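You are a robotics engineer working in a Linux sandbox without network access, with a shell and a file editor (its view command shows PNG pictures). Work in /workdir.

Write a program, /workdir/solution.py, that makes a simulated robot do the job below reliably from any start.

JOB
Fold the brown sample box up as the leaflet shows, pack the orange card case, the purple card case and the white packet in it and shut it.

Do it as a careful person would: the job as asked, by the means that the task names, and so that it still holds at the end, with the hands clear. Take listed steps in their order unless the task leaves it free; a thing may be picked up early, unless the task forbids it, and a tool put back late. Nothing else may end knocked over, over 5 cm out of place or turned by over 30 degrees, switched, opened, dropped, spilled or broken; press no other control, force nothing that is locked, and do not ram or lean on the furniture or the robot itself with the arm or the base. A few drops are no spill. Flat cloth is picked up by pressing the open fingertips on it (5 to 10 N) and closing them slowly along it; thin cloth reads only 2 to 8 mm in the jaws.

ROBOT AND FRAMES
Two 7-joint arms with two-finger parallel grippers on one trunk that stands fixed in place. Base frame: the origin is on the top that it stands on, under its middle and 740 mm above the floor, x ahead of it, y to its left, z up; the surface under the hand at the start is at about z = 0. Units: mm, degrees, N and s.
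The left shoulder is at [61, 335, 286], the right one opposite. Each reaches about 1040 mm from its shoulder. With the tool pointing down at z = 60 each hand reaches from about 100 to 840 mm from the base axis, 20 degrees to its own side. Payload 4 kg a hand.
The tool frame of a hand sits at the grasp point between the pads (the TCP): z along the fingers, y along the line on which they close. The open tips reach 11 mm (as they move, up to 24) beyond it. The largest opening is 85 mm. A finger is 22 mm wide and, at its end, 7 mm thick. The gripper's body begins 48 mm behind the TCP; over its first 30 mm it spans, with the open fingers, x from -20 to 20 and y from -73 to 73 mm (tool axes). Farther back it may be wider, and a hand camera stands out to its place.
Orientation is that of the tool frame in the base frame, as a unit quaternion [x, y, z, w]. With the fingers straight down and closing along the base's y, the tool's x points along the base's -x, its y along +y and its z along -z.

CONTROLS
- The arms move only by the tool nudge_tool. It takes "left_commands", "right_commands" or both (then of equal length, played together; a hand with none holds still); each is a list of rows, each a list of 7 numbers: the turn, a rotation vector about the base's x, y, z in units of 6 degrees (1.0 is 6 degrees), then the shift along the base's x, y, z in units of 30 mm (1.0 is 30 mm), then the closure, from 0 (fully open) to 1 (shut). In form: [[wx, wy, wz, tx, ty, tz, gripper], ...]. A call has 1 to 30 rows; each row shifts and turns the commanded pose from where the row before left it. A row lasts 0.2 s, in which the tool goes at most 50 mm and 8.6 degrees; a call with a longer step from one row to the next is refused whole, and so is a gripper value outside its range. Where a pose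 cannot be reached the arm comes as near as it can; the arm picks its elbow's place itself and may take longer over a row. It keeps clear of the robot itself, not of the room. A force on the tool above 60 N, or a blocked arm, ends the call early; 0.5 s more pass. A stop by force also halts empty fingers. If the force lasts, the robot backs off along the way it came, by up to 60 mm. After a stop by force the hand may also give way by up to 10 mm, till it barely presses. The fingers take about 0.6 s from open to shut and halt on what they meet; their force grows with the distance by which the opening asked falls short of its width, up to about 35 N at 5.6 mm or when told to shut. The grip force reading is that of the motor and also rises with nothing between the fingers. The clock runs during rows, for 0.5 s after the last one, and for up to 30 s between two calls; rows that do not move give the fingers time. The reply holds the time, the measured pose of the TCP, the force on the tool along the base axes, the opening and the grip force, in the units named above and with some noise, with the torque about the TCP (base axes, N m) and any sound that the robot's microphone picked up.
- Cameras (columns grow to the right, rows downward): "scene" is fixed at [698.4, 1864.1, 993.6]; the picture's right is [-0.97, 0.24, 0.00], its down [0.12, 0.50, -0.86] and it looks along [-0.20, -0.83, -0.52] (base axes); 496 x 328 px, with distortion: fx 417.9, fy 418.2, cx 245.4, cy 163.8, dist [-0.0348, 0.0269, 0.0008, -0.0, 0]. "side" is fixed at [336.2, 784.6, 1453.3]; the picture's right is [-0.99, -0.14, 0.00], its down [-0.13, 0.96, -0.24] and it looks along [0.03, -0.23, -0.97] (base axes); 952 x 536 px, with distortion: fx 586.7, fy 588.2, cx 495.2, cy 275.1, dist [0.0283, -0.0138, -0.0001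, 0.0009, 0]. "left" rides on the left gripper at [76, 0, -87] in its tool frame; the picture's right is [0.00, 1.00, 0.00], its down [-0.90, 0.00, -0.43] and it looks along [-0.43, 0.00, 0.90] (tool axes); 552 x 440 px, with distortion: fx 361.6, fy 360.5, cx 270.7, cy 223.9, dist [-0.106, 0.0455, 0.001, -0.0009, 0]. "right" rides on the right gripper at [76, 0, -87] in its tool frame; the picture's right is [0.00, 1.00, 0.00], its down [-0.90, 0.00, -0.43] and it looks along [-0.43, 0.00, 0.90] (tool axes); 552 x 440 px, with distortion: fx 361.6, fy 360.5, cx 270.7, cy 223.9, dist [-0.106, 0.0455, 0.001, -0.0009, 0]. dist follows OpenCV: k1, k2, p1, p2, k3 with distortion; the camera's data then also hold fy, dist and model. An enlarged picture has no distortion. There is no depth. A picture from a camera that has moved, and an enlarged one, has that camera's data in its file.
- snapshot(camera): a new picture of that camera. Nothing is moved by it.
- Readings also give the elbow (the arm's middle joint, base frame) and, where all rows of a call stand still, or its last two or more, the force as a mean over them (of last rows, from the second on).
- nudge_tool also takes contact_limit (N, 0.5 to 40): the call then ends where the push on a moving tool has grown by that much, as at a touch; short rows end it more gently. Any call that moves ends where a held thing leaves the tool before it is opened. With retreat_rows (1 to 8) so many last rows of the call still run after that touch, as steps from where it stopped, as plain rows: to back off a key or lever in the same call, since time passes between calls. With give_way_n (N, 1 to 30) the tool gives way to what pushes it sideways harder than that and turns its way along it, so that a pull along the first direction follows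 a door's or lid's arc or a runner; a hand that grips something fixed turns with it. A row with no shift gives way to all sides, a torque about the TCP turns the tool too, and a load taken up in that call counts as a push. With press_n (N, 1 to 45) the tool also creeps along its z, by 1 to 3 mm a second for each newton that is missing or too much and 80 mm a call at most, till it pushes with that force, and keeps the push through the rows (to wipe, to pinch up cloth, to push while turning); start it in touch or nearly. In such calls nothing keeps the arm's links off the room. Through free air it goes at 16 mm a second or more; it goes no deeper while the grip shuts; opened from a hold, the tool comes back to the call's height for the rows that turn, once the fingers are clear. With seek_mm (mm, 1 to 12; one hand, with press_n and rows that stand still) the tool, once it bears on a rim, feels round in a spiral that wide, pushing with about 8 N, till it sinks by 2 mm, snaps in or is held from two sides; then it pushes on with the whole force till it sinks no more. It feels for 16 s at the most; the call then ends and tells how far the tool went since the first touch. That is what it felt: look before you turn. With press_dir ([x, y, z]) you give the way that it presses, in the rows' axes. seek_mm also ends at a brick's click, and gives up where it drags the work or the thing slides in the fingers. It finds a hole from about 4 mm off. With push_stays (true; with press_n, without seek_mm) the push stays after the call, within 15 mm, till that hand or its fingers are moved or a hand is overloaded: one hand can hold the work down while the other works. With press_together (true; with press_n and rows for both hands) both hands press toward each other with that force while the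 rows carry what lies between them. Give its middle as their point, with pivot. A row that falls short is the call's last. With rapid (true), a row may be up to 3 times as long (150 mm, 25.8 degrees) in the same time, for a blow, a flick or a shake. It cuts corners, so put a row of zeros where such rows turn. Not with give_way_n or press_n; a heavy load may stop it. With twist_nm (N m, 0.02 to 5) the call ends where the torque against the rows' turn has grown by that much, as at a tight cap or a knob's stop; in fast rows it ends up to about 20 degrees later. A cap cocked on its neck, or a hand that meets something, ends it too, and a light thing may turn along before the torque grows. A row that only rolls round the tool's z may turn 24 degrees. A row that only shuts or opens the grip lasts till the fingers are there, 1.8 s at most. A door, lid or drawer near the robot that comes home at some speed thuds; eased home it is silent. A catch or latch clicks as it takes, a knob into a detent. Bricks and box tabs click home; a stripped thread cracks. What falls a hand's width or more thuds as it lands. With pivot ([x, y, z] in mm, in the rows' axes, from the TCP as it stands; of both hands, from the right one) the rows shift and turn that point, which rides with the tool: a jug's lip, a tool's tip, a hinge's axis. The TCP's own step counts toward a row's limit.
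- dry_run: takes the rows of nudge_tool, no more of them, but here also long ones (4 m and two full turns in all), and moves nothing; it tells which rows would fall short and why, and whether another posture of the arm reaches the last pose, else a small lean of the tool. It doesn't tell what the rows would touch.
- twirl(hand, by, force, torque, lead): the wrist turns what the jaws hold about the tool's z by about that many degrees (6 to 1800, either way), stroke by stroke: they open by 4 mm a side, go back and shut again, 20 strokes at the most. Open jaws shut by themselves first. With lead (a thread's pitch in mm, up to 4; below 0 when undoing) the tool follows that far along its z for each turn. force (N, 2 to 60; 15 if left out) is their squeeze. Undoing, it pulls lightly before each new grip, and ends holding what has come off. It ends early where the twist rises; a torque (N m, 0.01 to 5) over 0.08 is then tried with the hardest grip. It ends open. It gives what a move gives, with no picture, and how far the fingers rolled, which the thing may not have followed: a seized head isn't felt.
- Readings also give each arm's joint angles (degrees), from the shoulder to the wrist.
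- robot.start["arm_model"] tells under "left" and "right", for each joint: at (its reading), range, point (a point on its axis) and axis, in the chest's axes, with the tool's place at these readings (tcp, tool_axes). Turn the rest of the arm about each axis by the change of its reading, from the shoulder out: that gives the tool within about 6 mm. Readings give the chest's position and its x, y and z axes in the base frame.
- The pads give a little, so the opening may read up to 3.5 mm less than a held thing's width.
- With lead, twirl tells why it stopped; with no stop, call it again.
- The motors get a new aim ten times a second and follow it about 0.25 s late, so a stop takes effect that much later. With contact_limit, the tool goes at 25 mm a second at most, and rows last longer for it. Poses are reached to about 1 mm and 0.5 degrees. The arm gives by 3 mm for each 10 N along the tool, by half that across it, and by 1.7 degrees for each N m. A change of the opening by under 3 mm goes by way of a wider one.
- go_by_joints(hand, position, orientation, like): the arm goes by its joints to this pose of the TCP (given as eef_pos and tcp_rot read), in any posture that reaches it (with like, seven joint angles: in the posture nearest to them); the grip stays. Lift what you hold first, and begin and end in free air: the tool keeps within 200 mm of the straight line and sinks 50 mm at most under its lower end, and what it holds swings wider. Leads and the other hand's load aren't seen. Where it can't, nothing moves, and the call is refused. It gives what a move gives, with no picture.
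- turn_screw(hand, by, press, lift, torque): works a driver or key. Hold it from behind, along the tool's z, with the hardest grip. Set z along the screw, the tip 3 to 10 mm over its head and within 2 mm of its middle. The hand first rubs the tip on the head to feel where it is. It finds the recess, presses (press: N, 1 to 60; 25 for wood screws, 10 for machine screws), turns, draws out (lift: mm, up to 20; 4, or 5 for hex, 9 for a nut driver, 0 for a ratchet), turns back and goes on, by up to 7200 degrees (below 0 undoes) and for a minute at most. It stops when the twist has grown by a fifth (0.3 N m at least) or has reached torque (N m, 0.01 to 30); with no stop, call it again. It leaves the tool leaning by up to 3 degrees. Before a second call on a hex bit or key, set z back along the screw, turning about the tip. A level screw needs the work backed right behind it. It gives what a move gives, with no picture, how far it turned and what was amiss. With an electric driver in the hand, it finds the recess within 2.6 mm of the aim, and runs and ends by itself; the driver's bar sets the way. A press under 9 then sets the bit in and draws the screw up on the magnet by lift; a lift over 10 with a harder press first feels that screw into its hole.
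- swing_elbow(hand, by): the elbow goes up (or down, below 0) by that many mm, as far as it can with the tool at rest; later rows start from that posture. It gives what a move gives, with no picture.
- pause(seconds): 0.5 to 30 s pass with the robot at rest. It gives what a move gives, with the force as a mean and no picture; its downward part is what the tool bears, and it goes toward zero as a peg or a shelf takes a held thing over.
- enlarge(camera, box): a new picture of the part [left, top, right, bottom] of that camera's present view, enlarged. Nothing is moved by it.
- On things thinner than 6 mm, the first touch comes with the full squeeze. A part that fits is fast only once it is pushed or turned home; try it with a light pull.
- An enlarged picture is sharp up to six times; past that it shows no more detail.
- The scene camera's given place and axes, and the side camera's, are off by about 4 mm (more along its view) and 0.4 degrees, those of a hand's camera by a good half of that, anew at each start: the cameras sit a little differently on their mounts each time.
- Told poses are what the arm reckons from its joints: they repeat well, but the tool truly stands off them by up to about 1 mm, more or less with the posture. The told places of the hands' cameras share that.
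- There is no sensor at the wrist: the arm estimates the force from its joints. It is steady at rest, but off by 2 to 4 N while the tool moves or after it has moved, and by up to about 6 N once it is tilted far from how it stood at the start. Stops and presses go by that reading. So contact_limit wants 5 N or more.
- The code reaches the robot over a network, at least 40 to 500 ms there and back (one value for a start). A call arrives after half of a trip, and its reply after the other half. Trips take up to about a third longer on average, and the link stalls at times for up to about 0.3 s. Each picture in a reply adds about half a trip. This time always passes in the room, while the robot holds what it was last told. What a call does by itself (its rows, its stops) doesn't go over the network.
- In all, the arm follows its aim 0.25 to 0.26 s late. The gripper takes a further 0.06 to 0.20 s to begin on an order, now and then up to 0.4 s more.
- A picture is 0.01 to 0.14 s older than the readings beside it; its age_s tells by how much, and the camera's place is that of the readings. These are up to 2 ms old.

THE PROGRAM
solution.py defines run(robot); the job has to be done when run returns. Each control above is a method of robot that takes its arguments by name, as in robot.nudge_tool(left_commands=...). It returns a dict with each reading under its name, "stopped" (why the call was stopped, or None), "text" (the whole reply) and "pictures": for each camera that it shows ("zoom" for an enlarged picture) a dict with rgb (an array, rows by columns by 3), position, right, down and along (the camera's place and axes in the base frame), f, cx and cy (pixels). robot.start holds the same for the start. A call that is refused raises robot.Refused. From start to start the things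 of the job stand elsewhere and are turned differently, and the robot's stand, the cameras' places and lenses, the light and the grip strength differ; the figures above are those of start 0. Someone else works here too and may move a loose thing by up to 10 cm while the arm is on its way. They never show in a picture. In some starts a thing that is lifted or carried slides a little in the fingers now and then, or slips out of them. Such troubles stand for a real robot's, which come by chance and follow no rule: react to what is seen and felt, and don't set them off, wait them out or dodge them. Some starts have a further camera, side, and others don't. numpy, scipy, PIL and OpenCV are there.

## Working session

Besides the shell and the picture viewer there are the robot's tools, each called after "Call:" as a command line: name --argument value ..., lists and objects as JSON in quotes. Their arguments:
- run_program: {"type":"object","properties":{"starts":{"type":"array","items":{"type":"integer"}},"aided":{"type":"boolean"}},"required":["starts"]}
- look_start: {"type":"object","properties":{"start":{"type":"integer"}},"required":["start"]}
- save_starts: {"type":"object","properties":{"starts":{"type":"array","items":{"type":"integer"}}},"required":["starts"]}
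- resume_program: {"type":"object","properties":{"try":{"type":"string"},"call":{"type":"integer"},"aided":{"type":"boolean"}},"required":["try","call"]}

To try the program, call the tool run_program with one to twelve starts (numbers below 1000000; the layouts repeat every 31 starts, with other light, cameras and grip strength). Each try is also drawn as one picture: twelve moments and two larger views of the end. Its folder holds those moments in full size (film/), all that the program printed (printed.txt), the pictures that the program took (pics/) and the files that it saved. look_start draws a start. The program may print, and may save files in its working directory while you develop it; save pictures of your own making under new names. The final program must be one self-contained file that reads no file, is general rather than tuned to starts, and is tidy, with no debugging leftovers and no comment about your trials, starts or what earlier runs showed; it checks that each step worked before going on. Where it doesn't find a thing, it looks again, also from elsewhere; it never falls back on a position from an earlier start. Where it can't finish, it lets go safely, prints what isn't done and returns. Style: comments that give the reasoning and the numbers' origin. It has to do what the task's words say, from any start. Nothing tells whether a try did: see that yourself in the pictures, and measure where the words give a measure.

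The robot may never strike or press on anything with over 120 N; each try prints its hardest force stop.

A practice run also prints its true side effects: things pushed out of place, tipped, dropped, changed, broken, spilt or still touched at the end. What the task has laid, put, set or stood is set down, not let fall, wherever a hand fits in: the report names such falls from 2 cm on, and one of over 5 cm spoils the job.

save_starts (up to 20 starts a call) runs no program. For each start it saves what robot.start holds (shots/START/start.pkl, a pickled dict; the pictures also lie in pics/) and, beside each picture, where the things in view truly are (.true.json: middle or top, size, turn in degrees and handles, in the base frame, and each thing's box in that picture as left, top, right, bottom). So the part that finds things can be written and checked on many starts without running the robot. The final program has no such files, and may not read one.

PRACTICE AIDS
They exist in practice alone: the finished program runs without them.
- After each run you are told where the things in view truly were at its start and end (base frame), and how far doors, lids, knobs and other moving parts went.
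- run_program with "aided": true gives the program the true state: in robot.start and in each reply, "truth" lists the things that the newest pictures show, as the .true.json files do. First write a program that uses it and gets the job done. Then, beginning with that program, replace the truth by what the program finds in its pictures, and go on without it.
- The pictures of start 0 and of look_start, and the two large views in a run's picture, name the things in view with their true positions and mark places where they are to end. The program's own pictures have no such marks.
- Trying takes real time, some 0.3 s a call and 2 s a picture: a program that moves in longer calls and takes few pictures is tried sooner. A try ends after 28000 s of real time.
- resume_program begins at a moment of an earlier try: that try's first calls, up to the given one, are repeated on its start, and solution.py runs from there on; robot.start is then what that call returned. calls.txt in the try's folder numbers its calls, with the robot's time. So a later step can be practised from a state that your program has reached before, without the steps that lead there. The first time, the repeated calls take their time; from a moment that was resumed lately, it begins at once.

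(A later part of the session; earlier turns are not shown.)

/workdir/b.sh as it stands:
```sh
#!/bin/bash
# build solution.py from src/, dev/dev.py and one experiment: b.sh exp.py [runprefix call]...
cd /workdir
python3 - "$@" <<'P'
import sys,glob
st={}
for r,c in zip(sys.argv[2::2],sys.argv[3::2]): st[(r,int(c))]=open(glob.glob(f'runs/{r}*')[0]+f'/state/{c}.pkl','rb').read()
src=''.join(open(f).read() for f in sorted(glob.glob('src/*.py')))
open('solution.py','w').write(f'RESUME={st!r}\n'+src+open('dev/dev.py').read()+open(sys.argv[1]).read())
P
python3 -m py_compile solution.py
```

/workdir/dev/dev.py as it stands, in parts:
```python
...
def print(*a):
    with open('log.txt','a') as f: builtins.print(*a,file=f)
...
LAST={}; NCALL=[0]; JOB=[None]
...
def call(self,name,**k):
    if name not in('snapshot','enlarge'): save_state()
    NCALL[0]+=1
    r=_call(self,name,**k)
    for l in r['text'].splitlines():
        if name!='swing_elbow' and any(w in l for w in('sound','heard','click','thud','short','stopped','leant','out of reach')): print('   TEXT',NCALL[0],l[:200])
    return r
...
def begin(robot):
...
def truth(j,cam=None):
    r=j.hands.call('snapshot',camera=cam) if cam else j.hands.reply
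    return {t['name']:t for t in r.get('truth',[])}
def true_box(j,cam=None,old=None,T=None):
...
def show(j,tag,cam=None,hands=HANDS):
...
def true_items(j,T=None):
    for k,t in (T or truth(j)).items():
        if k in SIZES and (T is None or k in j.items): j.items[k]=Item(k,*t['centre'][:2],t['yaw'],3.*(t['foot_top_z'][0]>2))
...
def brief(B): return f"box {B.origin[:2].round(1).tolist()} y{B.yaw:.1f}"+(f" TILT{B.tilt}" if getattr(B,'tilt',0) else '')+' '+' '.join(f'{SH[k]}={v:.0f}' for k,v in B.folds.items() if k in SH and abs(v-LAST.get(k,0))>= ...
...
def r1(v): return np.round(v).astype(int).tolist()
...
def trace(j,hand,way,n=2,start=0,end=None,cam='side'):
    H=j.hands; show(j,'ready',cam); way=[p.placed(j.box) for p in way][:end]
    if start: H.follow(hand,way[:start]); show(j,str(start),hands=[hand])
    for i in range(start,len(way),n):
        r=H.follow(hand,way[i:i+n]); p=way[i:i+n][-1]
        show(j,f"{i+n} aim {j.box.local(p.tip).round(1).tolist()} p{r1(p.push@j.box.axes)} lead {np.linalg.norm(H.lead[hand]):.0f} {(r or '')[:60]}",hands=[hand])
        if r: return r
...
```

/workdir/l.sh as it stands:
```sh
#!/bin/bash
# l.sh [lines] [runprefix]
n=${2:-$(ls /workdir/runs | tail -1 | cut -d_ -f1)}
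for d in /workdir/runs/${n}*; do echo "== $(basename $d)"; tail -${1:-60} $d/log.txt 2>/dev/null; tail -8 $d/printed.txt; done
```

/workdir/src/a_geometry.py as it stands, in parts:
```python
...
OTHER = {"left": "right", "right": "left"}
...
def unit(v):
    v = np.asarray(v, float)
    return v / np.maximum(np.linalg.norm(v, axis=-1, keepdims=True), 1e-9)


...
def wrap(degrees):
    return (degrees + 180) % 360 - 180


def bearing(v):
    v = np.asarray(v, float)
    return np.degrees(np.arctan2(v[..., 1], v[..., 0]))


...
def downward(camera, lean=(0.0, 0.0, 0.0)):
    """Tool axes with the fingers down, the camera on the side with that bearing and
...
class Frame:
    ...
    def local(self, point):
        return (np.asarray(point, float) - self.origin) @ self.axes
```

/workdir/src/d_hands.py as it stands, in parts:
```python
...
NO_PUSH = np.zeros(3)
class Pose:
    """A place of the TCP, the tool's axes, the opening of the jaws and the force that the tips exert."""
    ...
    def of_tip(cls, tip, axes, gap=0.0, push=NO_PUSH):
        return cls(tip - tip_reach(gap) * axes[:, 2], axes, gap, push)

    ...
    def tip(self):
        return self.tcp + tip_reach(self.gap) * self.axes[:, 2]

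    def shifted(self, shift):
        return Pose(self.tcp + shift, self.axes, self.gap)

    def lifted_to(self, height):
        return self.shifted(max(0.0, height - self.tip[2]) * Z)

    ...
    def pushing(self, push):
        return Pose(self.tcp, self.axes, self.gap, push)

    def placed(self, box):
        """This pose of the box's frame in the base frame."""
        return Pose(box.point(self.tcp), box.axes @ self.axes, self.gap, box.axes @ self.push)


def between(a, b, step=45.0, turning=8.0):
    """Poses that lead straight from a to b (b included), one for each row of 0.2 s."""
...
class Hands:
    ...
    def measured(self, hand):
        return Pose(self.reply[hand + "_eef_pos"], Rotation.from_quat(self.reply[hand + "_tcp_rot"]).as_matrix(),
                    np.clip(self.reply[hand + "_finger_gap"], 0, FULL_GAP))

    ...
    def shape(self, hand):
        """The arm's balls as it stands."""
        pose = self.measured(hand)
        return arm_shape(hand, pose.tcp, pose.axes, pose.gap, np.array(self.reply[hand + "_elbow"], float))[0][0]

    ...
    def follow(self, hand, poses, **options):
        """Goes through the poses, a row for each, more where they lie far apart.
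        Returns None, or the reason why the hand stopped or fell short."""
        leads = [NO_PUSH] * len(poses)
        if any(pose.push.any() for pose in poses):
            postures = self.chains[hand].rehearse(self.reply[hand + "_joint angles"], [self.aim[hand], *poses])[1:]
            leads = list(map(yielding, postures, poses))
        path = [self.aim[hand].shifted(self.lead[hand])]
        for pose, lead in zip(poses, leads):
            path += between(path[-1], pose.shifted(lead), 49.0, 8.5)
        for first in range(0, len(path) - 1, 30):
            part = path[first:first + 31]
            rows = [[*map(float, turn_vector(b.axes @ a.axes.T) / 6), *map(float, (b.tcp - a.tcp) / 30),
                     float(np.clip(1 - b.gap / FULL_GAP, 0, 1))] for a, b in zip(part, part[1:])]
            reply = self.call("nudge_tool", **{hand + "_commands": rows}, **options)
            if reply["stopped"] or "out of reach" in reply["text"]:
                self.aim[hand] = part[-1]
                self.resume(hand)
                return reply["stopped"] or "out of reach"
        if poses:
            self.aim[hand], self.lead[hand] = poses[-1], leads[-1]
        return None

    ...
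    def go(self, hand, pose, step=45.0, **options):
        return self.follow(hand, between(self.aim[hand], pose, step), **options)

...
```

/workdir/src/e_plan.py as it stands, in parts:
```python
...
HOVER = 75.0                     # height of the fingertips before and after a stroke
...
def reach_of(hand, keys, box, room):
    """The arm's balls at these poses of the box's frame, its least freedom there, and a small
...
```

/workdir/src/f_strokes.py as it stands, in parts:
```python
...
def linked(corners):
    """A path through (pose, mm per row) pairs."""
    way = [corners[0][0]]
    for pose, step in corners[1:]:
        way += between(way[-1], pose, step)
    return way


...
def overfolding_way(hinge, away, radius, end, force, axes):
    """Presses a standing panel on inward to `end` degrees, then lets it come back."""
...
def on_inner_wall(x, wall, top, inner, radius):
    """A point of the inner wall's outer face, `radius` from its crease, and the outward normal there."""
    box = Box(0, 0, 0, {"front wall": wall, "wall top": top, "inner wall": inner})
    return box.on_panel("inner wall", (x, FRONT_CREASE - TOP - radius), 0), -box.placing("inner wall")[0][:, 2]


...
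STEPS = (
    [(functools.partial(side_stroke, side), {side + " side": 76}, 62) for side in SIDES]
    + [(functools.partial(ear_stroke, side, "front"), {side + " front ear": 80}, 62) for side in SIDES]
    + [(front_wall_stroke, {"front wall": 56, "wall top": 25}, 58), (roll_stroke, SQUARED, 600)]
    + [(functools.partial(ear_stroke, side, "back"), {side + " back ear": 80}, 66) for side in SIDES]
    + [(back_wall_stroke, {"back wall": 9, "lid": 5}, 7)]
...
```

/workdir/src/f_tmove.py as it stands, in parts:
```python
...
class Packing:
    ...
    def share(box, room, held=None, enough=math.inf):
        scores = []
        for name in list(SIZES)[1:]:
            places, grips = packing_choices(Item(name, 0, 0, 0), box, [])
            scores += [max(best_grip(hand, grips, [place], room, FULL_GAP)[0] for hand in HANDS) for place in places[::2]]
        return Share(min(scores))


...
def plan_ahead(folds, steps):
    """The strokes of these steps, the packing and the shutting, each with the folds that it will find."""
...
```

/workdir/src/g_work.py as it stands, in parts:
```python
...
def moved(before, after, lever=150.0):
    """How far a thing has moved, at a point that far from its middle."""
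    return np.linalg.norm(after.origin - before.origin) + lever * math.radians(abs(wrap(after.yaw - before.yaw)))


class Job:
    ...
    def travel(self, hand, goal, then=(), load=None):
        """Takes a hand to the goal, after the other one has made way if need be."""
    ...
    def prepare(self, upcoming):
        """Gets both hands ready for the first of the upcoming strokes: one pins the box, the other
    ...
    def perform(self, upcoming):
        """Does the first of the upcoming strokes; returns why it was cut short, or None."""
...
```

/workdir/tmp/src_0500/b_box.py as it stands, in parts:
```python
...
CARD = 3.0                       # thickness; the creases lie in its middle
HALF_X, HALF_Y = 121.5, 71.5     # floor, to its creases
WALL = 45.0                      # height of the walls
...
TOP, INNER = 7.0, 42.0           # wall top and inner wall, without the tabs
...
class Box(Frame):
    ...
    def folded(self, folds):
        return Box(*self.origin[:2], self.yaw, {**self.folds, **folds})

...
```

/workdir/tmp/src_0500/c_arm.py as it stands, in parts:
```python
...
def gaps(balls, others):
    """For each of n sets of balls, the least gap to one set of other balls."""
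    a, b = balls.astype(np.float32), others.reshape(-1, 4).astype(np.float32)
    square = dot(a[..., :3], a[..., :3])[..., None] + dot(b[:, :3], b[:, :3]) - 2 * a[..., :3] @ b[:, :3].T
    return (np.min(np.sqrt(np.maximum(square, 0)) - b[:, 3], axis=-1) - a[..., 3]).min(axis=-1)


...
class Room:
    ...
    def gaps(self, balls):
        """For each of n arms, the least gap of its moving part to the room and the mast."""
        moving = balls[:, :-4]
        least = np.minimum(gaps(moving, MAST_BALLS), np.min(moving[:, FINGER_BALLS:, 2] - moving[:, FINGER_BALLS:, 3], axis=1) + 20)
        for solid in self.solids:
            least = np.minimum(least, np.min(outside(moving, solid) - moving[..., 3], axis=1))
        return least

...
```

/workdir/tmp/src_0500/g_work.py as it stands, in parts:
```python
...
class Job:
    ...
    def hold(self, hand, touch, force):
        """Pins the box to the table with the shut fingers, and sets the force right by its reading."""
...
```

```bash
cd /workdir && cat >> dev/dev.py <<'P'
def quick_look(j,expected=()):
    H=j.hands; T=truth(j)
    if not all('brown sample box '+k in T for k in expected) or 'brown sample box' not in T or any(k not in T for k in j.items):
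        for c in('side','scene'):
            T={**T,**truth(j,c)}
            if 'brown sample box' in T and all('brown sample box '+k in T for k in expected): break
    B=true_box(j,None,j.box.folded(dict(expected)),T); true_items(j,T)
    if expected or moved(B,j.box)>3: print(f"[{NCALL[0]}] look t={H.reply['clock']:.0f} d{j.box.local(B.origin)[:2].round(1).tolist()} {wrap(B.yaw-j.box.yaw):.1f} "+brief(B)); LAST.update(B.folds)
    j.box=B
def fold_now(j,name): return truth(j).get('brown sample box '+name,{}).get('now',float('nan'))
P
cat > dev/g2.py <<'P'
Job.look=quick_look
def main(robot):
    j=begin(robot); H=j.hands; truth(j,'scene'); name='right side'
    k=STEPS[1][0](j.box.folds); p=k.share(j.box,j.room,j.held); w=p.worker
    print('ok',name,fold_now(j,name))
    for i in (2,3,6,7,0,1,4,5):
        way=[q.placed(j.box) for q in k.ways[i]]
        balls,free,_=reach_of(w,k.keys[i],j.box,j.room)
        if free<3 or gaps(balls[:,:-4],H.shape(OTHER[w])).min()<5: print(i,'skip'); continue
        j.travel(w,way[0]); out=f'way {i} cam {bearing(k.ways[i][0].axes[:,0]):.0f}:'
        for dz in (0,1,-1):
            P=[q.shifted(dz*Z).pushing(q.push) for q in way]
            if i==2 and dz==0: trace(j,w,k.ways[i],1,6,22,cam=None)
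            else: H.follow(w,P[:22])
            m=H.measured(w); out+=f' dz{dz}: {fold_now(j,name):.0f} z{m.tip[2]-P[21].tip[2]:.1f} f{r1(H.force(w)@j.box.axes)}'
            H.follow(w,linked([(H.aim[w],0),(way[21].shifted(j.box.axes@(14,0,0)),8),(way[0],25)])[1:])
        print(out,'rest',fold_now(j,name))
    way=[q.placed(j.box) for q in p.legs[0]]; j.travel(w,way[0])
    for t in range(3):
        H.follow(w,way); j.look({name:76})
        if j.box.folds[name]>60: break
    axes=p.legs[0][0].axes
    for end,force in ((165,12),(170,18),(175,24),(178,30)):
        way=overfolding_way(np.array([HALF_X,0,0]),X,38,end,force,axes); n=round((end-90)/8)+2
        for q,a in zip(way[:n],np.r_[np.linspace(98,end,n-2),end,end]): q.push=q.push*np.interp(a,(130,160),(4/force,1))
        first=way[0].shifted(25*X); way=[q.placed(j.box) for q in linked([(first.lifted_to(HOVER),0),(first,20),(way[0],8)])[:-1]+way]; n+=len(way)-len(overfolding_way(np.array([HALF_X,0,0]),X,38,end,force,axes))
        r=H.follow(w,way[:n]); show(j,f'end {end} force {force} {r}',hands=[w]); H.follow(w,way[n:]); show(j,'rest',hands=[w])
P
./b.sh dev/g2.py 055_start26 107
```

```text
(no output)
```

Call:
resume_program --try "055_start26" --call 107 --aided true

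```text
start 26: the program ran to its end; ended at 272 s after 35 calls; force stops 0; side effects: samples is still touched; picture: runs/059_start26/film.png
truly, at the start (base frame, mm): brown sample box middle [218.0, 77.0, 2.0], turned 172.0 degrees; orange card case middle [474.0, -4.0, 9.0], turned -36.0 degrees; brown sample box inside top [218.0, 75.0, 3.0], turned 172.0 degrees; purple card case middle [364.0, -264.0, 9.0], turned -152.0 degrees; white packet middle [483.0, -217.0, 10.0], turned -101.0 degrees; brown sample box left front ear middle [374.0, 152.0, 2.0], turned to -0.0 degrees (shut 90.0, open 0.0); brown sample box left side middle [361.0, 56.0, 2.0], turned to 0.0 degrees (shut 90.0, open 0.0); brown sample box left back ear middle [347.0, -36.0, 2.0], turned to 0.0 degrees (shut 90.0, open 0.0); brown sample box front wall middle [231.0, 170.0, 2.0], turned to -0.0 degrees (shut 90.0, open 0.0); brown sample box wall top middle [235.0, 196.0, 2.0], turned to -0.0 degrees (shut 90.0, open 0.0); brown sample box inner wall middle [239.0, 221.0, 2.0], turned to -0.0 degrees (shut 90.0, open 0.0); brown sample box left lid wing middle [324.0, -127.0, 2.0], turned to 0.0 degrees (shut 90.0, open 0.0); brown sample box back wall middle [204.0, -16.0, 2.0], turned to -0.0 degrees (shut 90.0, open 0.0); brown sample box lid flap middle [179.0, -188.0, 2.0], turned to 0.0 degrees (shut 90.0, open 0.0); brown sample box lid middle [191.0, -104.0, 2.0], turned to -0.0 degrees (shut 90.0, open 0.0); brown sample box right front ear middle [89.0, 194.0, 2.0], turned to -0.0 degrees (shut 90.0, open 0.0)
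truly, at the end (base frame, mm): brown sample box middle [450.0, -111.0, 2.0], turned 178.0 degrees; orange card case middle [704.0, -271.0, 9.0], turned -69.0 degrees; brown sample box inside top [450.0, -113.0, 3.0], turned 178.0 degrees; purple card case middle [354.0, -516.0, 9.0], turned 164.0 degrees; white packet middle [494.0, -514.0, 10.0], turned -139.0 degrees; brown sample box right side middle [330.0, -107.0, 24.0], turned to 94.1 degrees (shut 90.0, open 0.0); brown sample box left side middle [578.0, -116.0, 23.0], turned to 72.3 degrees (shut 90.0, open 0.0); brown sample box back wall middle [446.0, -205.0, 2.0], turned to 0.3 degrees (shut 90.0, open 0.0); brown sample box left back ear middle [578.0, -209.0, 22.0], turned to -7.2 degrees (shut 90.0, open 0.0); brown sample box right back ear middle [310.0, -193.0, 25.0], turned to -42.9 degrees (shut 90.0, open 0.0); brown sample box right front ear middle [314.0, -17.0, 25.0], turned to -42.9 degrees (shut 90.0, open 0.0); brown sample box front wall middle [453.0, -17.0, 2.0], turned to 0.1 degrees (shut 90.0, open 0.0); brown sample box left front ear middle [585.0, -19.0, 22.0], turned to -7.2 degrees (shut 90.0, open 0.0); brown sample box wall top middle [454.0, 9.0, 2.0], turned to -0.0 degrees (shut 90.0, open 0.0); brown sample box lid middle [443.0, -294.0, 2.0], turned to -0.2 degrees (shut 90.0, open 0.0); brown sample box left lid wing middle [577.0, -302.0, 2.0], turned to 0.0 degrees (shut 90.0, open 0.0)
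truly, parts that move: brown sample box left front ear turns from 90 (shut) to 0 (open) degrees: -0 at the start, -7.2 to -0 on the way, -7.2 at the end; brown sample box left side turns from 90 (shut) to 0 (open) degrees: 0 at the start, 0 to 90.2 on the way, 72.3 at the end; brown sample box left back ear turns from 90 (shut) to 0 (open) degrees: 0 at the start, -7.2 to 0.1 on the way, -7.2 at the end; brown sample box front wall turns from 90 (shut) to 0 (open) degrees: -0 at the start, -0 to 0.1 on the way, 0.1 at the end; brown sample box wall top turns from 90 (shut) to 0 (open) degrees: -0 at the start, -0 to -0 on the way, -0 at the end; brown sample box inner wall turns from 90 (shut) to 0 (open) degrees: -0 at the start, -0 to -0 on the way, -0 at the end; brown sample box left lid wing turns from 90 (shut) to 0 (open) degrees: 0 at the start, 0 to 0 on the way, 0 at the end; brown sample box back wall turns from 90 (shut) to 0 (open) degrees: -0 at the start, -0 to 0.3 on the way, 0.3 at the end
```

```bash
cd /workdir; ./l.sh 50 | cut -c1-200
```

```text
== 059_start26
resume ('055_start26', 107)
ok right side 0.1
2 skip
way 3 cam 85: dz0: 17 z-1.1 f[10, 0, -1] dz1: 20 z-0.0 f[10, -1, -2] dz-1: 17 z-0.0 f[13, 2, -1] rest 4.2
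6 skip
7 skip
0 skip
way 1 cam -8: dz0: 25 z0.1 f[8, 0, -2] dz1: 28 z-0.2 f[8, 1, -2] dz-1: 28 z-0.2 f[7, 0, -1] rest 10.7
4 skip
way 5 cam 172: dz0: 30 z-0.4 f[4, 0, 0] dz1: 31 z-0.2 f[4, 0, -2] dz-1: 30 z-0.2 f[4, 2, -3] rest 12.9
[134] look t=246 d[-2.0, -0.1] -0.2 box [450.0, -111.0] y178.0 LS=72 LFE=-7 LBE=-7 RS=73 RFE=-10 RBE=-10
[135] end 165 force 12 None d[0.0, 0.0] 0.0 RS=159 RFE=-69 RBE=-69 | l [92.6, -1.0, 14.8] f[5, 0, 20]
[136] rest d[0.0, 0.0] 0.0 RS=82 RFE=-34 RBE=-34 | l [152.6, -0.0, 74.7] f[1, 0, 2]
[137] end 170 force 18 None d[0.0, 0.0] 0.0 RS=161 RFE=-79 RBE=-79 | l [92.0, -1.3, 13.5] f[7, -2, 29]
[138] rest d[0.2, 0.0] 0.0 RS=88 RFE=-38 RBE=-38 | l [150.1, -0.9, 74.4] f[1, -1, 2]
[139] end 175 force 24 None d[0.2, 0.2] -0.2 RS=162 RFE=-79 RBE=-79 | l [91.3, -1.8, 13.3] f[8, -5, 40]
[140] rest d[0.2, 0.2] -0.2 RS=92 RFE=-41 RBE=-41 | l [146.3, -0.0, 75.2] f[0, 0, 0]
[141] end 178 force 30 None d[0.2, 0.2] -0.2 RS=162 RFE=-79 RBE=-79 | l [91.5, -2.3, 12.9] f[7, -4, 49]
[142] rest d[0.2, 0.2] -0.2 RS=94 RFE=-43 RBE=-43 | l [144.7, -0.2, 75.3] f[0, 0, 2]
```

```bash
cd /workdir && cat > dev/g3.py <<'P'
Job.look=quick_look
def main(robot):
    j=begin(robot); H=j.hands; truth(j,'scene')
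    if j.key[1]==104:
        p=STEPS[0][0](j.box.folds).share(j.box,j.room,j.held); h=OTHER[p.worker]; t=p.hold.placed(j.box)
        H.go(h,t.shifted(6*Z),25); H.go(h,t.pushing(-10*Z),6); d=unit(H.lead[h])
        def rep(tag,r): print(tag,'t',r['clock'],r['stopped'],'dev',(H.measured(h).tcp-t.tcp).round(1),H.force(h),'|',r['text'].splitlines()[-1][:200] if 'stops so' not in r['text'].splitlines()[-1] else '')
        rep('pre',H.reply); still=[0,0,0,0,0,0,1]
        rep('press',H.call('nudge_tool',**{h+'_commands':[still]*8},press_n=40,press_dir=[*map(float,d)],push_stays=True))
        rep('pause',H.call('pause',seconds=2))
        rep('other',H.call('nudge_tool',**{OTHER[h]+'_commands':[[0,0,0,0,0,.2,1]]*3}))
        rep('press again',H.call('nudge_tool',**{h+'_commands':[still]*8},press_n=45,press_dir=[*map(float,d)],push_stays=True))
        rep('pause',H.call('pause',seconds=2))
        rep('up1',H.call('nudge_tool',**{h+'_commands':[[0,0,0,0,0,.1,1]]}))
        rep('up2',H.call('nudge_tool',**{h+'_commands':[[0,0,0,0,0,.5,1]]}))
        return
    j.look(); U=plan_ahead(j.box.folds,STEPS[:1]); p=j.prepare(U); w=p.worker; axes=p.legs[0][0].axes
    for t in range(4):
        way=overfolding_way(np.array([-HALF_X,0,0]),-X,38,165,8,axes); n=round(75/8)+2
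        first=way[0].shifted(-25*X); pre=linked([(first.lifted_to(HOVER),0),(first,20),(way[0],8)])[:-1]; way=[q.placed(j.box) for q in pre+way]; n+=len(pre)
        r=H.follow(w,way[:n]); show(j,f'pump {r}',hands=[w]); H.follow(w,way[n:]); show(j,'rest',hands=[w])
    j.look()
    for i in (2,3,4):
        j.perform(plan_ahead(j.box.folds,STEPS[i:])); j.look(STEPS[i][1])
    p=j.prepare(plan_ahead(j.box.folds,STEPS[5:])); trace(j,p.worker,p.legs[0],3,9,cam='scene')
P
./b.sh dev/g3.py 059_start26 141 055_start0 104; ls runs/059_start26/state | sort -n | tail -2; tail -2 runs/059_start26/calls.txt
```

```text
141.pkl
142.pkl
141 269.6 s nudge_tool
142 271.6 s nudge_tool
```

```bash
cd /workdir && ./b.sh dev/g3.py 059_start26 142 055_start0 104
```

```text
(no output)
```

Call:
resume_program --try "055_start0" --call 104 --aided true

```text
start 0: the program ran to its end; ended at 142 s after 10 calls; force stops 0; side effects: none; picture: runs/060_start0/film.png
truly, at the start (base frame, mm): brown sample box middle [246.0, 448.0, 2.0], turned -115.0 degrees; orange card case middle [462.0, 703.0, 9.0], turned 139.0 degrees; brown sample box inside top [247.0, 447.0, 3.0], turned -115.0 degrees; purple card case middle [647.0, 402.0, 9.0], turned -30.0 degrees; white packet middle [598.0, 247.0, 10.0], turned -86.0 degrees; leaflet middle [349.0, -71.0, 133.0], turned -148.0 degrees; brown sample box left lid wing middle [471.0, 492.0, 2.0], turned to 0.0 degrees (shut 90.0, open 0.0); brown sample box lid middle [412.0, 371.0, 2.0], turned to -0.0 degrees (shut 90.0, open 0.0); brown sample box left back ear middle [391.0, 540.0, 2.0], turned to 0.0 degrees (shut 90.0, open 0.0); brown sample box back wall middle [331.0, 409.0, 2.0], turned to -0.0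 degrees (shut 90.0, open 0.0); brown sample box lid flap middle [489.0, 336.0, 2.0], turned to 0.0 degrees (shut 90.0, open 0.0); brown sample box left side middle [306.0, 579.0, 2.0], turned to 0.0 degrees (shut 90.0, open 0.0); brown sample box right lid wing middle [358.0, 248.0, 2.0], turned to 0.0 degrees (shut 90.0, open 0.0); brown sample box right back ear middle [270.0, 278.0, 2.0], turned to 0.0 degrees (shut 90.0, open 0.0); brown sample box left front ear middle [218.0, 619.0, 2.0], turned to -0.0 degrees (shut 90.0, open 0.0); brown sample box front wall middle [160.0, 488.0, 2.0], turned to -0.0 degrees (shut 90.0, open 0.0)
truly, at the end (base frame, mm): brown sample box middle [478.0, 470.0, 2.0], turned 169.0 degrees; orange card case middle [531.0, 780.0, 9.0], turned 140.0 degrees; brown sample box inside top [478.0, 468.0, 3.0], turned 169.0 degrees; purple card case middle [739.0, 394.0, 9.0], turned -31.0 degrees; white packet middle [704.0, 255.0, 10.0], turned -84.0 degrees; brown sample box right side middle [345.0, 496.0, 19.0], turned to 51.6 degrees (shut 90.0, open 0.0); brown sample box back wall middle [460.0, 377.0, 2.0], turned to 0.0 degrees (shut 90.0, open 0.0); brown sample box right back ear middle [327.0, 404.0, 19.0], turned to 0.0 degrees (shut 90.0, open 0.0); brown sample box left side middle [620.0, 442.0, 2.0], turned to 0.1 degrees (shut 90.0, open 0.0); brown sample box front wall middle [496.0, 562.0, 2.0], turned to 0.4 degrees (shut 90.0, open 0.0); brown sample box left back ear middle [601.0, 350.0, 2.0], turned to 1.2 degrees (shut 90.0, open 0.0); brown sample box left front ear middle [638.0, 537.0, 2.0], turned to 0.8 degrees (shut 90.0, open 0.0); brown sample box right front ear middle [362.0, 591.0, 18.0],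 turned to -5.3 degrees (shut 90.0, open 0.0); brown sample box lid middle [443.0, 290.0, 2.0], turned to -0.0 degrees (shut 90.0, open 0.0); brown sample box right lid wing middle [311.0, 313.0, 2.0], turned to 0.1 degrees (shut 90.0, open 0.0); brown sample box wall top middle [501.0, 588.0, 2.0], turned to -0.0 degrees (shut 90.0, open 0.0)
truly, parts that move: brown sample box left lid wing turns from 90 (shut) to 0 (open) degrees: 0 at the start, 0 to 0 on the way, 0 at the end; brown sample box lid turns from 90 (shut) to 0 (open) degrees: -0 at the start, -0 to 1.2 on the way, -0 at the end; brown sample box left back ear turns from 90 (shut) to 0 (open) degrees: 0 at the start, 0 to 1.4 on the way, 1.2 at the end; brown sample box back wall turns from 90 (shut) to 0 (open) degrees: -0 at the start, -0 to 1.5 on the way, 0 at the end; brown sample box lid flap turns from 90 (shut) to 0 (open) degrees: 0 at the start, 0 to 0 on the way, 0 at the end; brown sample box left side turns from 90 (shut) to 0 (open) degrees: 0 at the start, 0 to 0.1 on the way, 0.1 at the end; brown sample box right lid wing turns from 90 (shut) to 0 (open) degrees: 0 at the start, 0 to 0.1 on the way, 0.1 at the end; brown sample box right back ear turns from 90 (shut) to 0 (open) degrees: 0 at the start, 0 to 0 on the way, 0 at the end
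```

Call:
resume_program --try "059_start26" --call 142 --aided true

```text
start 26: the program ran to its end; ended at 403 s after 60 calls; force stops 0; side effects: samples lid is still touched; picture: runs/061_start26/film.png
truly, at the start (base frame, mm): brown sample box middle [218.0, 77.0, 2.0], turned 172.0 degrees; orange card case middle [474.0, -4.0, 9.0], turned -36.0 degrees; brown sample box inside top [218.0, 75.0, 3.0], turned 172.0 degrees; purple card case middle [364.0, -264.0, 9.0], turned -152.0 degrees; white packet middle [483.0, -217.0, 10.0], turned -101.0 degrees; brown sample box left front ear middle [374.0, 152.0, 2.0], turned to -0.0 degrees (shut 90.0, open 0.0); brown sample box left side middle [361.0, 56.0, 2.0], turned to 0.0 degrees (shut 90.0, open 0.0); brown sample box left back ear middle [347.0, -36.0, 2.0], turned to 0.0 degrees (shut 90.0, open 0.0); brown sample box front wall middle [231.0, 170.0, 2.0], turned to -0.0 degrees (shut 90.0, open 0.0); brown sample box wall top middle [235.0, 196.0, 2.0], turned to -0.0 degrees (shut 90.0, open 0.0); brown sample box inner wall middle [239.0, 221.0, 2.0], turned to -0.0 degrees (shut 90.0, open 0.0); brown sample box left lid wing middle [324.0, -127.0, 2.0], turned to 0.0 degrees (shut 90.0, open 0.0); brown sample box back wall middle [204.0, -16.0, 2.0], turned to -0.0 degrees (shut 90.0, open 0.0); brown sample box lid flap middle [179.0, -188.0, 2.0], turned to 0.0 degrees (shut 90.0, open 0.0); brown sample box lid middle [191.0, -104.0, 2.0], turned to -0.0 degrees (shut 90.0, open 0.0); brown sample box right front ear middle [89.0, 194.0, 2.0], turned to -0.0 degrees (shut 90.0, open 0.0)
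truly, at the end (base frame, mm): brown sample box middle [432.0, -126.0, 2.0], turned -173.0 degrees; orange card case middle [704.0, -271.0, 9.0], turned -69.0 degrees; brown sample box inside top [432.0, -128.0, 3.0], turned -173.0 degrees; purple card case middle [354.0, -516.0, 9.0], turned 164.0 degrees; white packet middle [494.0, -514.0, 10.0], turned -139.0 degrees; brown sample box lid middle [453.0, -308.0, 1.0], turned to 0.7 degrees (shut 90.0, open 0.0); brown sample box inner wall middle [421.0, -33.0, 54.0], turned to 34.7 degrees (shut 90.0, open 0.0); brown sample box lid flap middle [463.0, -392.0, 2.0], turned to 0.3 degrees (shut 90.0, open 0.0); brown sample box wall top middle [419.0, -20.0, 33.0], turned to 53.6 degrees (shut 90.0, open 0.0); brown sample box back wall middle [443.0, -220.0, 2.0], turned to -0.9 degrees (shut 90.0, open 0.0); brown sample box front wall middle [421.0, -37.0, 15.0], turned to 37.8 degrees (shut 90.0, open 0.0); brown sample box right front ear middle [330.0, -66.0, 26.0], turned to 82.3 degrees (shut 90.0, open 0.0); brown sample box left front ear middle [516.0, -45.0, 24.0], turned to 85.3 degrees (shut 90.0, open 0.0); brown sample box left lid wing middle [587.0, -295.0, 2.0], turned to 0.3 degrees (shut 90.0, open 0.0); brown sample box right lid wing middle [321.0, -327.0, 2.0], turned to 0.3 degrees (shut 90.0, open 0.0); brown sample box right side middle [310.0, -141.0, 24.0], turned to 87.0 degrees (shut 90.0, open 0.0)
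truly, parts that move: brown sample box left front ear turns from 90 (shut) to 0 (open) degrees: -0 at the start, -75.1 to 136 on the way, 85.3 at the end; brown sample box left side turns from 90 (shut) to 0 (open) degrees: 0 at the start, 0 to 159.8 on the way, 90 at the end; brown sample box left back ear turns from 90 (shut) to 0 (open) degrees: 0 at the start, -75 to 0 on the way, -38 at the end; brown sample box front wall turns from 90 (shut) to 0 (open) degrees: -0 at the start, -0.9 to 88.6 on the way, 37.8 at the end; brown sample box wall top turns from 90 (shut) to 0 (open) degrees: -0 at the start, -0 to 97.3 on the way, 53.6 at the end; brown sample box inner wall turns from 90 (shut) to 0 (open) degrees: -0 at the start, -0 to 64.3 on the way, 34.7 at the end; brown sample box left lid wing turns from 90 (shut) to 0 (open) degrees: 0 at the start, 0 to 0.3 on the way, 0.3 at the end; brown sample box back wall turns from 90 (shut) to 0 (open) degrees: -0 at the start, -1.2 to 0.9 on the way, -0.9 at the end
```

```bash
cd /workdir; ./l.sh 50 060 | cut -c1-330;  ./l.sh 70 061| cut -c1-200
```

```text
== 060_start0
resume ('055_start0', 104)
pre t 126.6 None dev [-0.4 -1.1 -0.1] [-1.  -1.4  8.4] | chest axes: [[1.0, 0.0, 0.0002], [0.0, 1.0, 0.0002], [-0.0002, -0.0002, 1.0]]
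   TEXT 108 stopped in row 8 (right hand): the arm was blocked; the commanded pose is now the measured one
press t 129.3 stopped in row 8 (right hand): the arm was blocked; the commanded pose is now the measured one dev [-1.3 -2.1  0.2] [-0.4  0.1  0.1] | stopped in row 8 (right hand): the arm was blocked; the commanded pose is now the measured one
pause t 131.9 None dev [-1.2 -2.   0.2] [-0.3  0.8  1.1] | 
other t 133.1 None dev [-1.2 -2.   0.2] [-0.4  0.3  1.2] | 
   TEXT 111 stopped in row 8 (right hand): the arm was blocked; the commanded pose is now the measured one
press again t 135.8 stopped in row 8 (right hand): the arm was blocked; the commanded pose is now the measured one dev [-2.1 -4.2 -0. ] [ 0.8 -2.3  3.4] | stopped in row 8 (right hand): the arm was blocked; the commanded pose is now the measured one
pause t 138.4 None dev [-2. -4. -0.] [ 1.  -2.4  3.3] | 
up1 t 140.0 None dev [-1.7 -3.2  3.3] [ 0.9 -0.7 -1.8] | 
up2 t 141.5 None dev [-1.7 -3.5 17.3] [-0.1  0.3  1.1] | 
== 061_start26
resume ('059_start26', 142)
[143] == left side
[144]    make way right
[148]    plan 35 worker right cam -180 hold [55, 25, 3] z[0.0, 0.0, -1.0] cpu 0
[149] pump None d[0.0, 0.0] 0.0 LS=150 LFE=-39 LBE=-39 RS=94 RFE=-43 RBE=-43 | r [-99.8, 0.4, 20.8] f[-6, 3, 20]
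[150] rest d[0.0, 0.0] 0.0 LS=80 LFE=-24 LBE=-24 | r [-155.9, 0.4, 74.8] f[0, 1, 0]
[151] pump None d[0.2, 0.0] 0.0 LS=159 LFE=-71 LBE=-71 | r [-97.9, 0.8, 15.7] f[-5, 2, 15]
[152] rest d[0.2, 0.0] 0.0 LS=86 LFE=-33 LBE=-33 | r [-156.6, 1.1, 75.0] f[0, 1, 1]
[153] pump None d[0.2, 0.0] 0.0 LS=160 LFE=-75 LBE=-75 | r [-97.6, 1.0, 15.3] f[-4, 0, 15]
[154] rest d[0.2, 0.0] 0.0 LS=89 LFE=-36 LBE=-36 | r [-156.5, 1.1, 74.3] f[1, 1, 1]
[155] pump None d[0.2, 0.0] 0.0 LS=160 LFE=-75 LBE=-75 | r [-97.5, 1.2, 15.1] f[-4, 2, 14]
[156] rest d[0.2, 0.0] 0.0 LS=91 LFE=-38 LBE=-38 | r [-156.4, 1.3, 75.1] f[0, 1, 0]
[156] == left front ear
[160]    plan 35 worker left cam 135 hold [-60, 160, 3] z[0.0, 0.0, -1.0] cpu 0
[162] look t=326 d[1.5, 0.9] 0.6 box [447.9, -112.2] y178.5 LS=83 LFE=80
[162] == right front ear
[164]    plan 43 worker left cam 135 hold [-60, 160, 3] z[0.0, 0.0, -1.0] cpu 0
[166] look t=339 d[13.6, 22.2] 8.2 box [433.6, -134.0] y-173.3 RS=92 RFE=50
[166] == front wall
[170] look t=346 d[1.6, -3.2] 0.0 box [431.6, -131.0] y-173.3 
[171]    plan 31 worker left cam -175 hold [-70, 35, 6] z[0.22, -0.11, -0.97] cpu 0
[173] look t=361 d[0.1, 0.8] 0.2 box [431.6, -131.8] y-173.1 FW=46 WT=25 IW=4 RS=82 RFE=80
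[173] == inner wall
[177]    plan 31 worker left cam 90 hold [0, 185, 6] z[0.24, 0.02, -0.97] cpu 0
[178] ready t=371 box [431.7, -132.0] y-173.2 FW=46 WT=25 IW=4 LFE=80 LBE=-38 RFE=80 | l [0.3, -118.8, 105.5] f[-1, 1, 2] | r [1.1, 185.0, 4.5] f[2, 0, 44]
[179] 9 d[0.0, 0.0] 0.0 FW=45 WT=47 IW=11 RFE=79 | l [0.5, -96.1, 82.2] f[0, -3, 7]
[180] 12 aim [0.0, -67.8, 84.3] p[0, 3, -9] lead 6  d[-0.0, -0.1] -0.1 FW=60 WT=54 IW=13 LFE=83 LBE=0 RS=82 RFE=83 | l [0.6, -67.8, 82.3] f[1, -2, 7]
[181] 15 aim [-0.0, -43.6, 74.0] p[0, 2, -8] lead 5  d[-0.0, -0.1] -0.1 FW=74 WT=63 IW=14 LFE=86 RFE=86 | l [0.7, -43.2, 71.8] f[0, 0, 6]
[182] 18 aim [-0.0, -30.8, 56.3] p[0, -1, -8] lead 6  d[0.0, -0.2] 0.0 FW=79 WT=81 IW=16 LS=87 LFE=89 RS=87 RFE=88 | l [0.7, -32.8, 53.0] f[0, 3, 6]
[183] 21 aim [-0.0, -27.0, 42.7] p[0, -2, -12] lead 10  d[0.0, -0.2] 0.0 FW=82 WT=90 IW=21 LS=90 RS=90 RFE=89 | l [0.5, -30.1, 38.9] f[0, -1, 10]
[184] 24 aim [-0.0, -26.0, 41.0] p[0, -2, -24] lead 19  d[0.0, -0.2] 0.0 FW=84 WT=82 IW=44 | l [0.9, -31.6, 30.5] f[-3, 0, 11]
[185] 27 aim [-0.0, -26.0, 40.0] p[0, -11, -31] lead 28  d[0.0, -0.2] 0.0 FW=88 WT=90 IW=57 | l [1.0, -36.9, 18.7] f[-3, 4, 4]
[186] 30 aim [0.0, -27.3, 37.3] p[0, -17, -33] lead 33  d[0.0, -0.2] 0.0 WT=97 IW=61 | l [1.2, -41.8, 14.5] f[-3, 6, 5]
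[187] 33 aim [0.0, -29.3, 33.3] p[0, -23, -29] lead 34  d[0.0, -0.2] 0.0  | l [1.2, -42.0, 14.6] f[-2, 12, 7]
[188] 36 aim [0.0, -31.6, 30.6] p[0, -28, -25] lead 35  d[0.0, -0.4] 0.0  | l [1.3, -42.2, 14.8] f[-2, 19, 7]
[189] 39 aim [-0.0, -36.6, 26.5] p[0, -26, -19] lead 31  d[-0.1, -1.8] 0.0  | l [1.1, -43.5, 15.2] f[-1, 19, 6]
[190] 42 aim [-0.0, -41.5, 22.5] p[0, -24, -13] lead 26  d[-0.3, -2.8] 0.0  | l [1.0, -44.8, 15.6] f[0, 23, 4]
[191] 45 aim [0.0, -46.4, 18.4] p[0, -23, -8] lead 22  d[-0.3, -3.4] 0.0  | l [0.7, -45.5, 15.9] f[0, 26, 4]
[192] 48 aim [-0.0, -51.4, 14.3] p[0, -22, -2] lead 18  d[-0.5, -5.0] -0.1 IW=64 | l [0.6, -47.1, 16.2] f[0, 28, 4]
[193] 51 aim [0.0, -53.0, 13.0] p[0, -14, 0] lead 12  d[-0.6, -6.0] -0.1 IW=64 | l [0.5, -47.8, 16.2] f[-1, 20, 4]
[194] 54 aim [0.0, -47.0, 14.0] p[0, 0, 0] lead 0  d[-0.6, -6.0] -0.1 IW=61 | l [0.3, -45.4, 15.5] f[-1, 1, 4]
[195] 57 aim [0.0, -35.0, 32.7] p[0, 0, 0] lead 0  d[-0.6, -6.0] -0.1 FW=82 WT=77 IW=47 | l [0.3, -34.9, 33.9] f[2, 1, 3]
[196] 60 aim [0.0, -51.0, 65.9] p[0, 0, 0] lead 0  d[-0.7, -5.9] 0.1 FW=50 WT=56 IW=36 LS=0 LFE=87 RFE=87 | l [0.5, -52.0, 65.9] f[0, -1, 0]
[197] 63 aim [0.0, -67.0, 50.0] p[0, 0, 0] lead 0  d[-0.7, -5.9] 0.1 FW=44 WT=54 IW=35 RFE=86 | l [0.1, -68.0, 49.2] f[-1, 0, 1]
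[198] 66 aim [0.0, -67.0, 49.0] p[0, 0, -17] lead 12  d[-0.7, -5.9] 0.1 FW=42 WT=53 | l [3.3, -71.0, 37.2] f[-1, 1, 2]
[199] 69 aim [0.0, -67.0, 48.0] p[0, 0, -34] lead 25  d[-0.7, -5.9] 0.1 FW=34 WT=54 IW=35 LFE=85 RS=88 RFE=82 | l [6.2, -76.1, 24.8] f[0, 1, 1]
[200] 72 aim [0.0, -67.0, 49.0] p[0, 0, -17] lead 12  d[-0.7, -5.9] 0.1 FW=38 | l [3.4, -71.8, 37.7] f[0, 0, 1]
[201] 75 aim [0.0, -67.0, 67.5] p[0, 0, 0] lead 0  d[-0.7, -5.9] 0.1  | l [0.1, -67.8, 67.2] f[1, 0, 0]
[202] 78 aim [0.0, -67.0, 85.0] p[0, 0, 0] lead 0  d[-0.7, -5.9] 0.1  | l [1.1, -67.8, 85.1] f[0, 0, 0]
```

```bash
cd /workdir
cat > dev/g4.py <<'P'
Job.look=quick_look
def rolling_way(wall, roll, camera):
    def at(tip, push, lean):
        return Pose.of_tip(np.array(tip, float), downward(camera, lean * Y), push=push)
    def on_edge(wall, slope, push, lean):
        top = min(slope - wall - 10, 95)
        return at(on_inner_wall(0, wall, top, slope - wall - top, INNER + 0.5+np.interp(slope,(120,170),(0,5)))[0], push, lean)
    first = wall + roll
    touch = on_edge(wall, first, NO_PUSH, -12)
    way = linked([(touch.shifted(25 * Z), 0), (touch.shifted(4 * Z), 12), (touch.pushing((0, 2, -11)), 4)])
    for slope in np.arange(178, first + 4, -8)[::-1]:
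        way.append(on_edge(np.interp(slope, (min(first + 15, 149), 150, 178), (wall, 72, 70)), slope,
                           (0, np.interp(slope, (90, 150, 180), (5, 2, -2)), np.interp(slope, (90, 140), (-11, -8))),
                           np.interp(slope, (110, 190), (-12, 15))))
    for y, z, outward, down in ((-32, 47, 3, 12),(-33, 42, 5, 26), (-35, 36, 10, 28), (-37, 30, 14, 26), (-39, 22, 14, 18), (-43, 14, 14, 8)):
        way += between(way[-1], at((0, y, z), (0, -outward, -down), 15), 3.5)
    home = at((0, -53, 13), (0, -21, 0), 8)
    clear = at((0, -35, 16), NO_PUSH, 8)
    top = at((0, -67, WALL + CARD), NO_PUSH, 0)
    pressed = top.pushing(-30 * Z)
    return way + linked([(way[-1], 0), (home, 3.5), (home, 1), (home.shifted(0 * Z), 6), (clear, 8), (clear.lifted_to(66), 20),
                         (top.shifted(18 * Z), 20), (top.shifted(2 * Z), 8), (pressed, 4), (pressed, 1),
                         (top.shifted(2 * Z), 7), (top.lifted_to(HOVER + 10), 20)])[1:]
def main(robot):
    j=begin(robot); H=j.hands
    trace(j,'left',rolling_way(j.box.folds['front wall'],j.box.folds['wall top']+j.box.folds['inner wall'],90),2,12,cam='scene')
P
./b.sh dev/g4.py 061_start26 177
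```

```text
Traceback (most recent call last):
  File "<stdin>", line 3, in <module>
FileNotFoundError: [Errno 2] No such file or directory: 'runs/061_start26/state/177.pkl'
```

Call:
resume_program --try "061_start26" --call 177 --aided true

```text
start 26: the program ran to its end; ended at 506 s after 65 calls; force stops 0; side effects: samples lid is still touched; picture: runs/062_start26/film.png
truly, at the start (base frame, mm): brown sample box middle [218.0, 77.0, 2.0], turned 172.0 degrees; orange card case middle [474.0, -4.0, 9.0], turned -36.0 degrees; brown sample box inside top [218.0, 75.0, 3.0], turned 172.0 degrees; purple card case middle [364.0, -264.0, 9.0], turned -152.0 degrees; white packet middle [483.0, -217.0, 10.0], turned -101.0 degrees; brown sample box left front ear middle [374.0, 152.0, 2.0], turned to -0.0 degrees (shut 90.0, open 0.0); brown sample box left side middle [361.0, 56.0, 2.0], turned to 0.0 degrees (shut 90.0, open 0.0); brown sample box left back ear middle [347.0, -36.0, 2.0], turned to 0.0 degrees (shut 90.0, open 0.0); brown sample box front wall middle [231.0, 170.0, 2.0], turned to -0.0 degrees (shut 90.0, open 0.0); brown sample box wall top middle [235.0, 196.0, 2.0], turned to -0.0 degrees (shut 90.0, open 0.0); brown sample box inner wall middle [239.0, 221.0, 2.0], turned to -0.0 degrees (shut 90.0, open 0.0); brown sample box left lid wing middle [324.0, -127.0, 2.0], turned to 0.0 degrees (shut 90.0, open 0.0); brown sample box back wall middle [204.0, -16.0, 2.0], turned to -0.0 degrees (shut 90.0, open 0.0); brown sample box lid flap middle [179.0, -188.0, 2.0], turned to 0.0 degrees (shut 90.0, open 0.0); brown sample box lid middle [191.0, -104.0, 2.0], turned to -0.0 degrees (shut 90.0, open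 0.0); brown sample box right front ear middle [89.0, 194.0, 2.0], turned to -0.0 degrees (shut 90.0, open 0.0)
truly, at the end (base frame, mm): brown sample box middle [395.0, -134.0, 2.0], turned -174.0 degrees; orange card case middle [704.0, -271.0, 9.0], turned -69.0 degrees; brown sample box inside top [395.0, -135.0, 3.0], turned -174.0 degrees; purple card case middle [354.0, -516.0, 9.0], turned 164.0 degrees; white packet middle [494.0, -514.0, 10.0], turned -139.0 degrees; brown sample box lid middle [412.0, -316.0, 1.0], turned to 0.7 degrees (shut 90.0, open 0.0); brown sample box inner wall middle [386.0, -42.0, 53.0], turned to 40.9 degrees (shut 90.0, open 0.0); brown sample box lid flap middle [420.0, -400.0, 2.0], turned to 0.3 degrees (shut 90.0, open 0.0); brown sample box wall top middle [384.0, -27.0, 33.0], turned to 51.2 degrees (shut 90.0, open 0.0); brown sample box front wall middle [386.0, -45.0, 16.0], turned to 38.6 degrees (shut 90.0, open 0.0); brown sample box back wall middle [404.0, -228.0, 2.0], turned to -1.0 degrees (shut 90.0, open 0.0); brown sample box left front ear middle [481.0, -55.0, 24.0], turned to 85.5 degrees (shut 90.0, open 0.0); brown sample box right front ear middle [295.0, -73.0, 24.0], turned to 87.3 degrees (shut 90.0, open 0.0); brown sample box left lid wing middle [546.0, -306.0, 2.0], turned to 0.4 degrees (shut 90.0, open 0.0); brown sample box right lid wing middle [279.0, -332.0, 2.0], turned to 0.3 degrees (shut 90.0, open 0.0); brown sample box left side middle [516.0, -122.0, 24.0], turned to 89.5 degrees (shut 90.0, open 0.0)
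truly, parts that move: brown sample box left front ear turns from 90 (shut) to 0 (open) degrees: -0 at the start, -75.1 to 136 on the way, 85.5 at the end; brown sample box left side turns from 90 (shut) to 0 (open) degrees: 0 at the start, 0 to 159.8 on the way, 89.5 at the end; brown sample box left back ear turns from 90 (shut) to 0 (open) degrees: 0 at the start, -75 to 0 on the way, -37.9 at the end; brown sample box front wall turns from 90 (shut) to 0 (open) degrees: -0 at the start, -0.9 to 88.6 on the way, 38.6 at the end; brown sample box wall top turns from 90 (shut) to 0 (open) degrees: -0 at the start, -0 to 93.1 on the way, 51.2 at the end; brown sample box inner wall turns from 90 (shut) to 0 (open) degrees: -0 at the start, -0 to 77.7 on the way, 40.9 at the end; brown sample box left lid wing turns from 90 (shut) to 0 (open) degrees: 0 at the start, 0 to 0.4 on the way, 0.4 at the end; brown sample box back wall turns from 90 (shut) to 0 (open) degrees: -0 at the start, -1.1 to 0.9 on the way, -1 at the end
```

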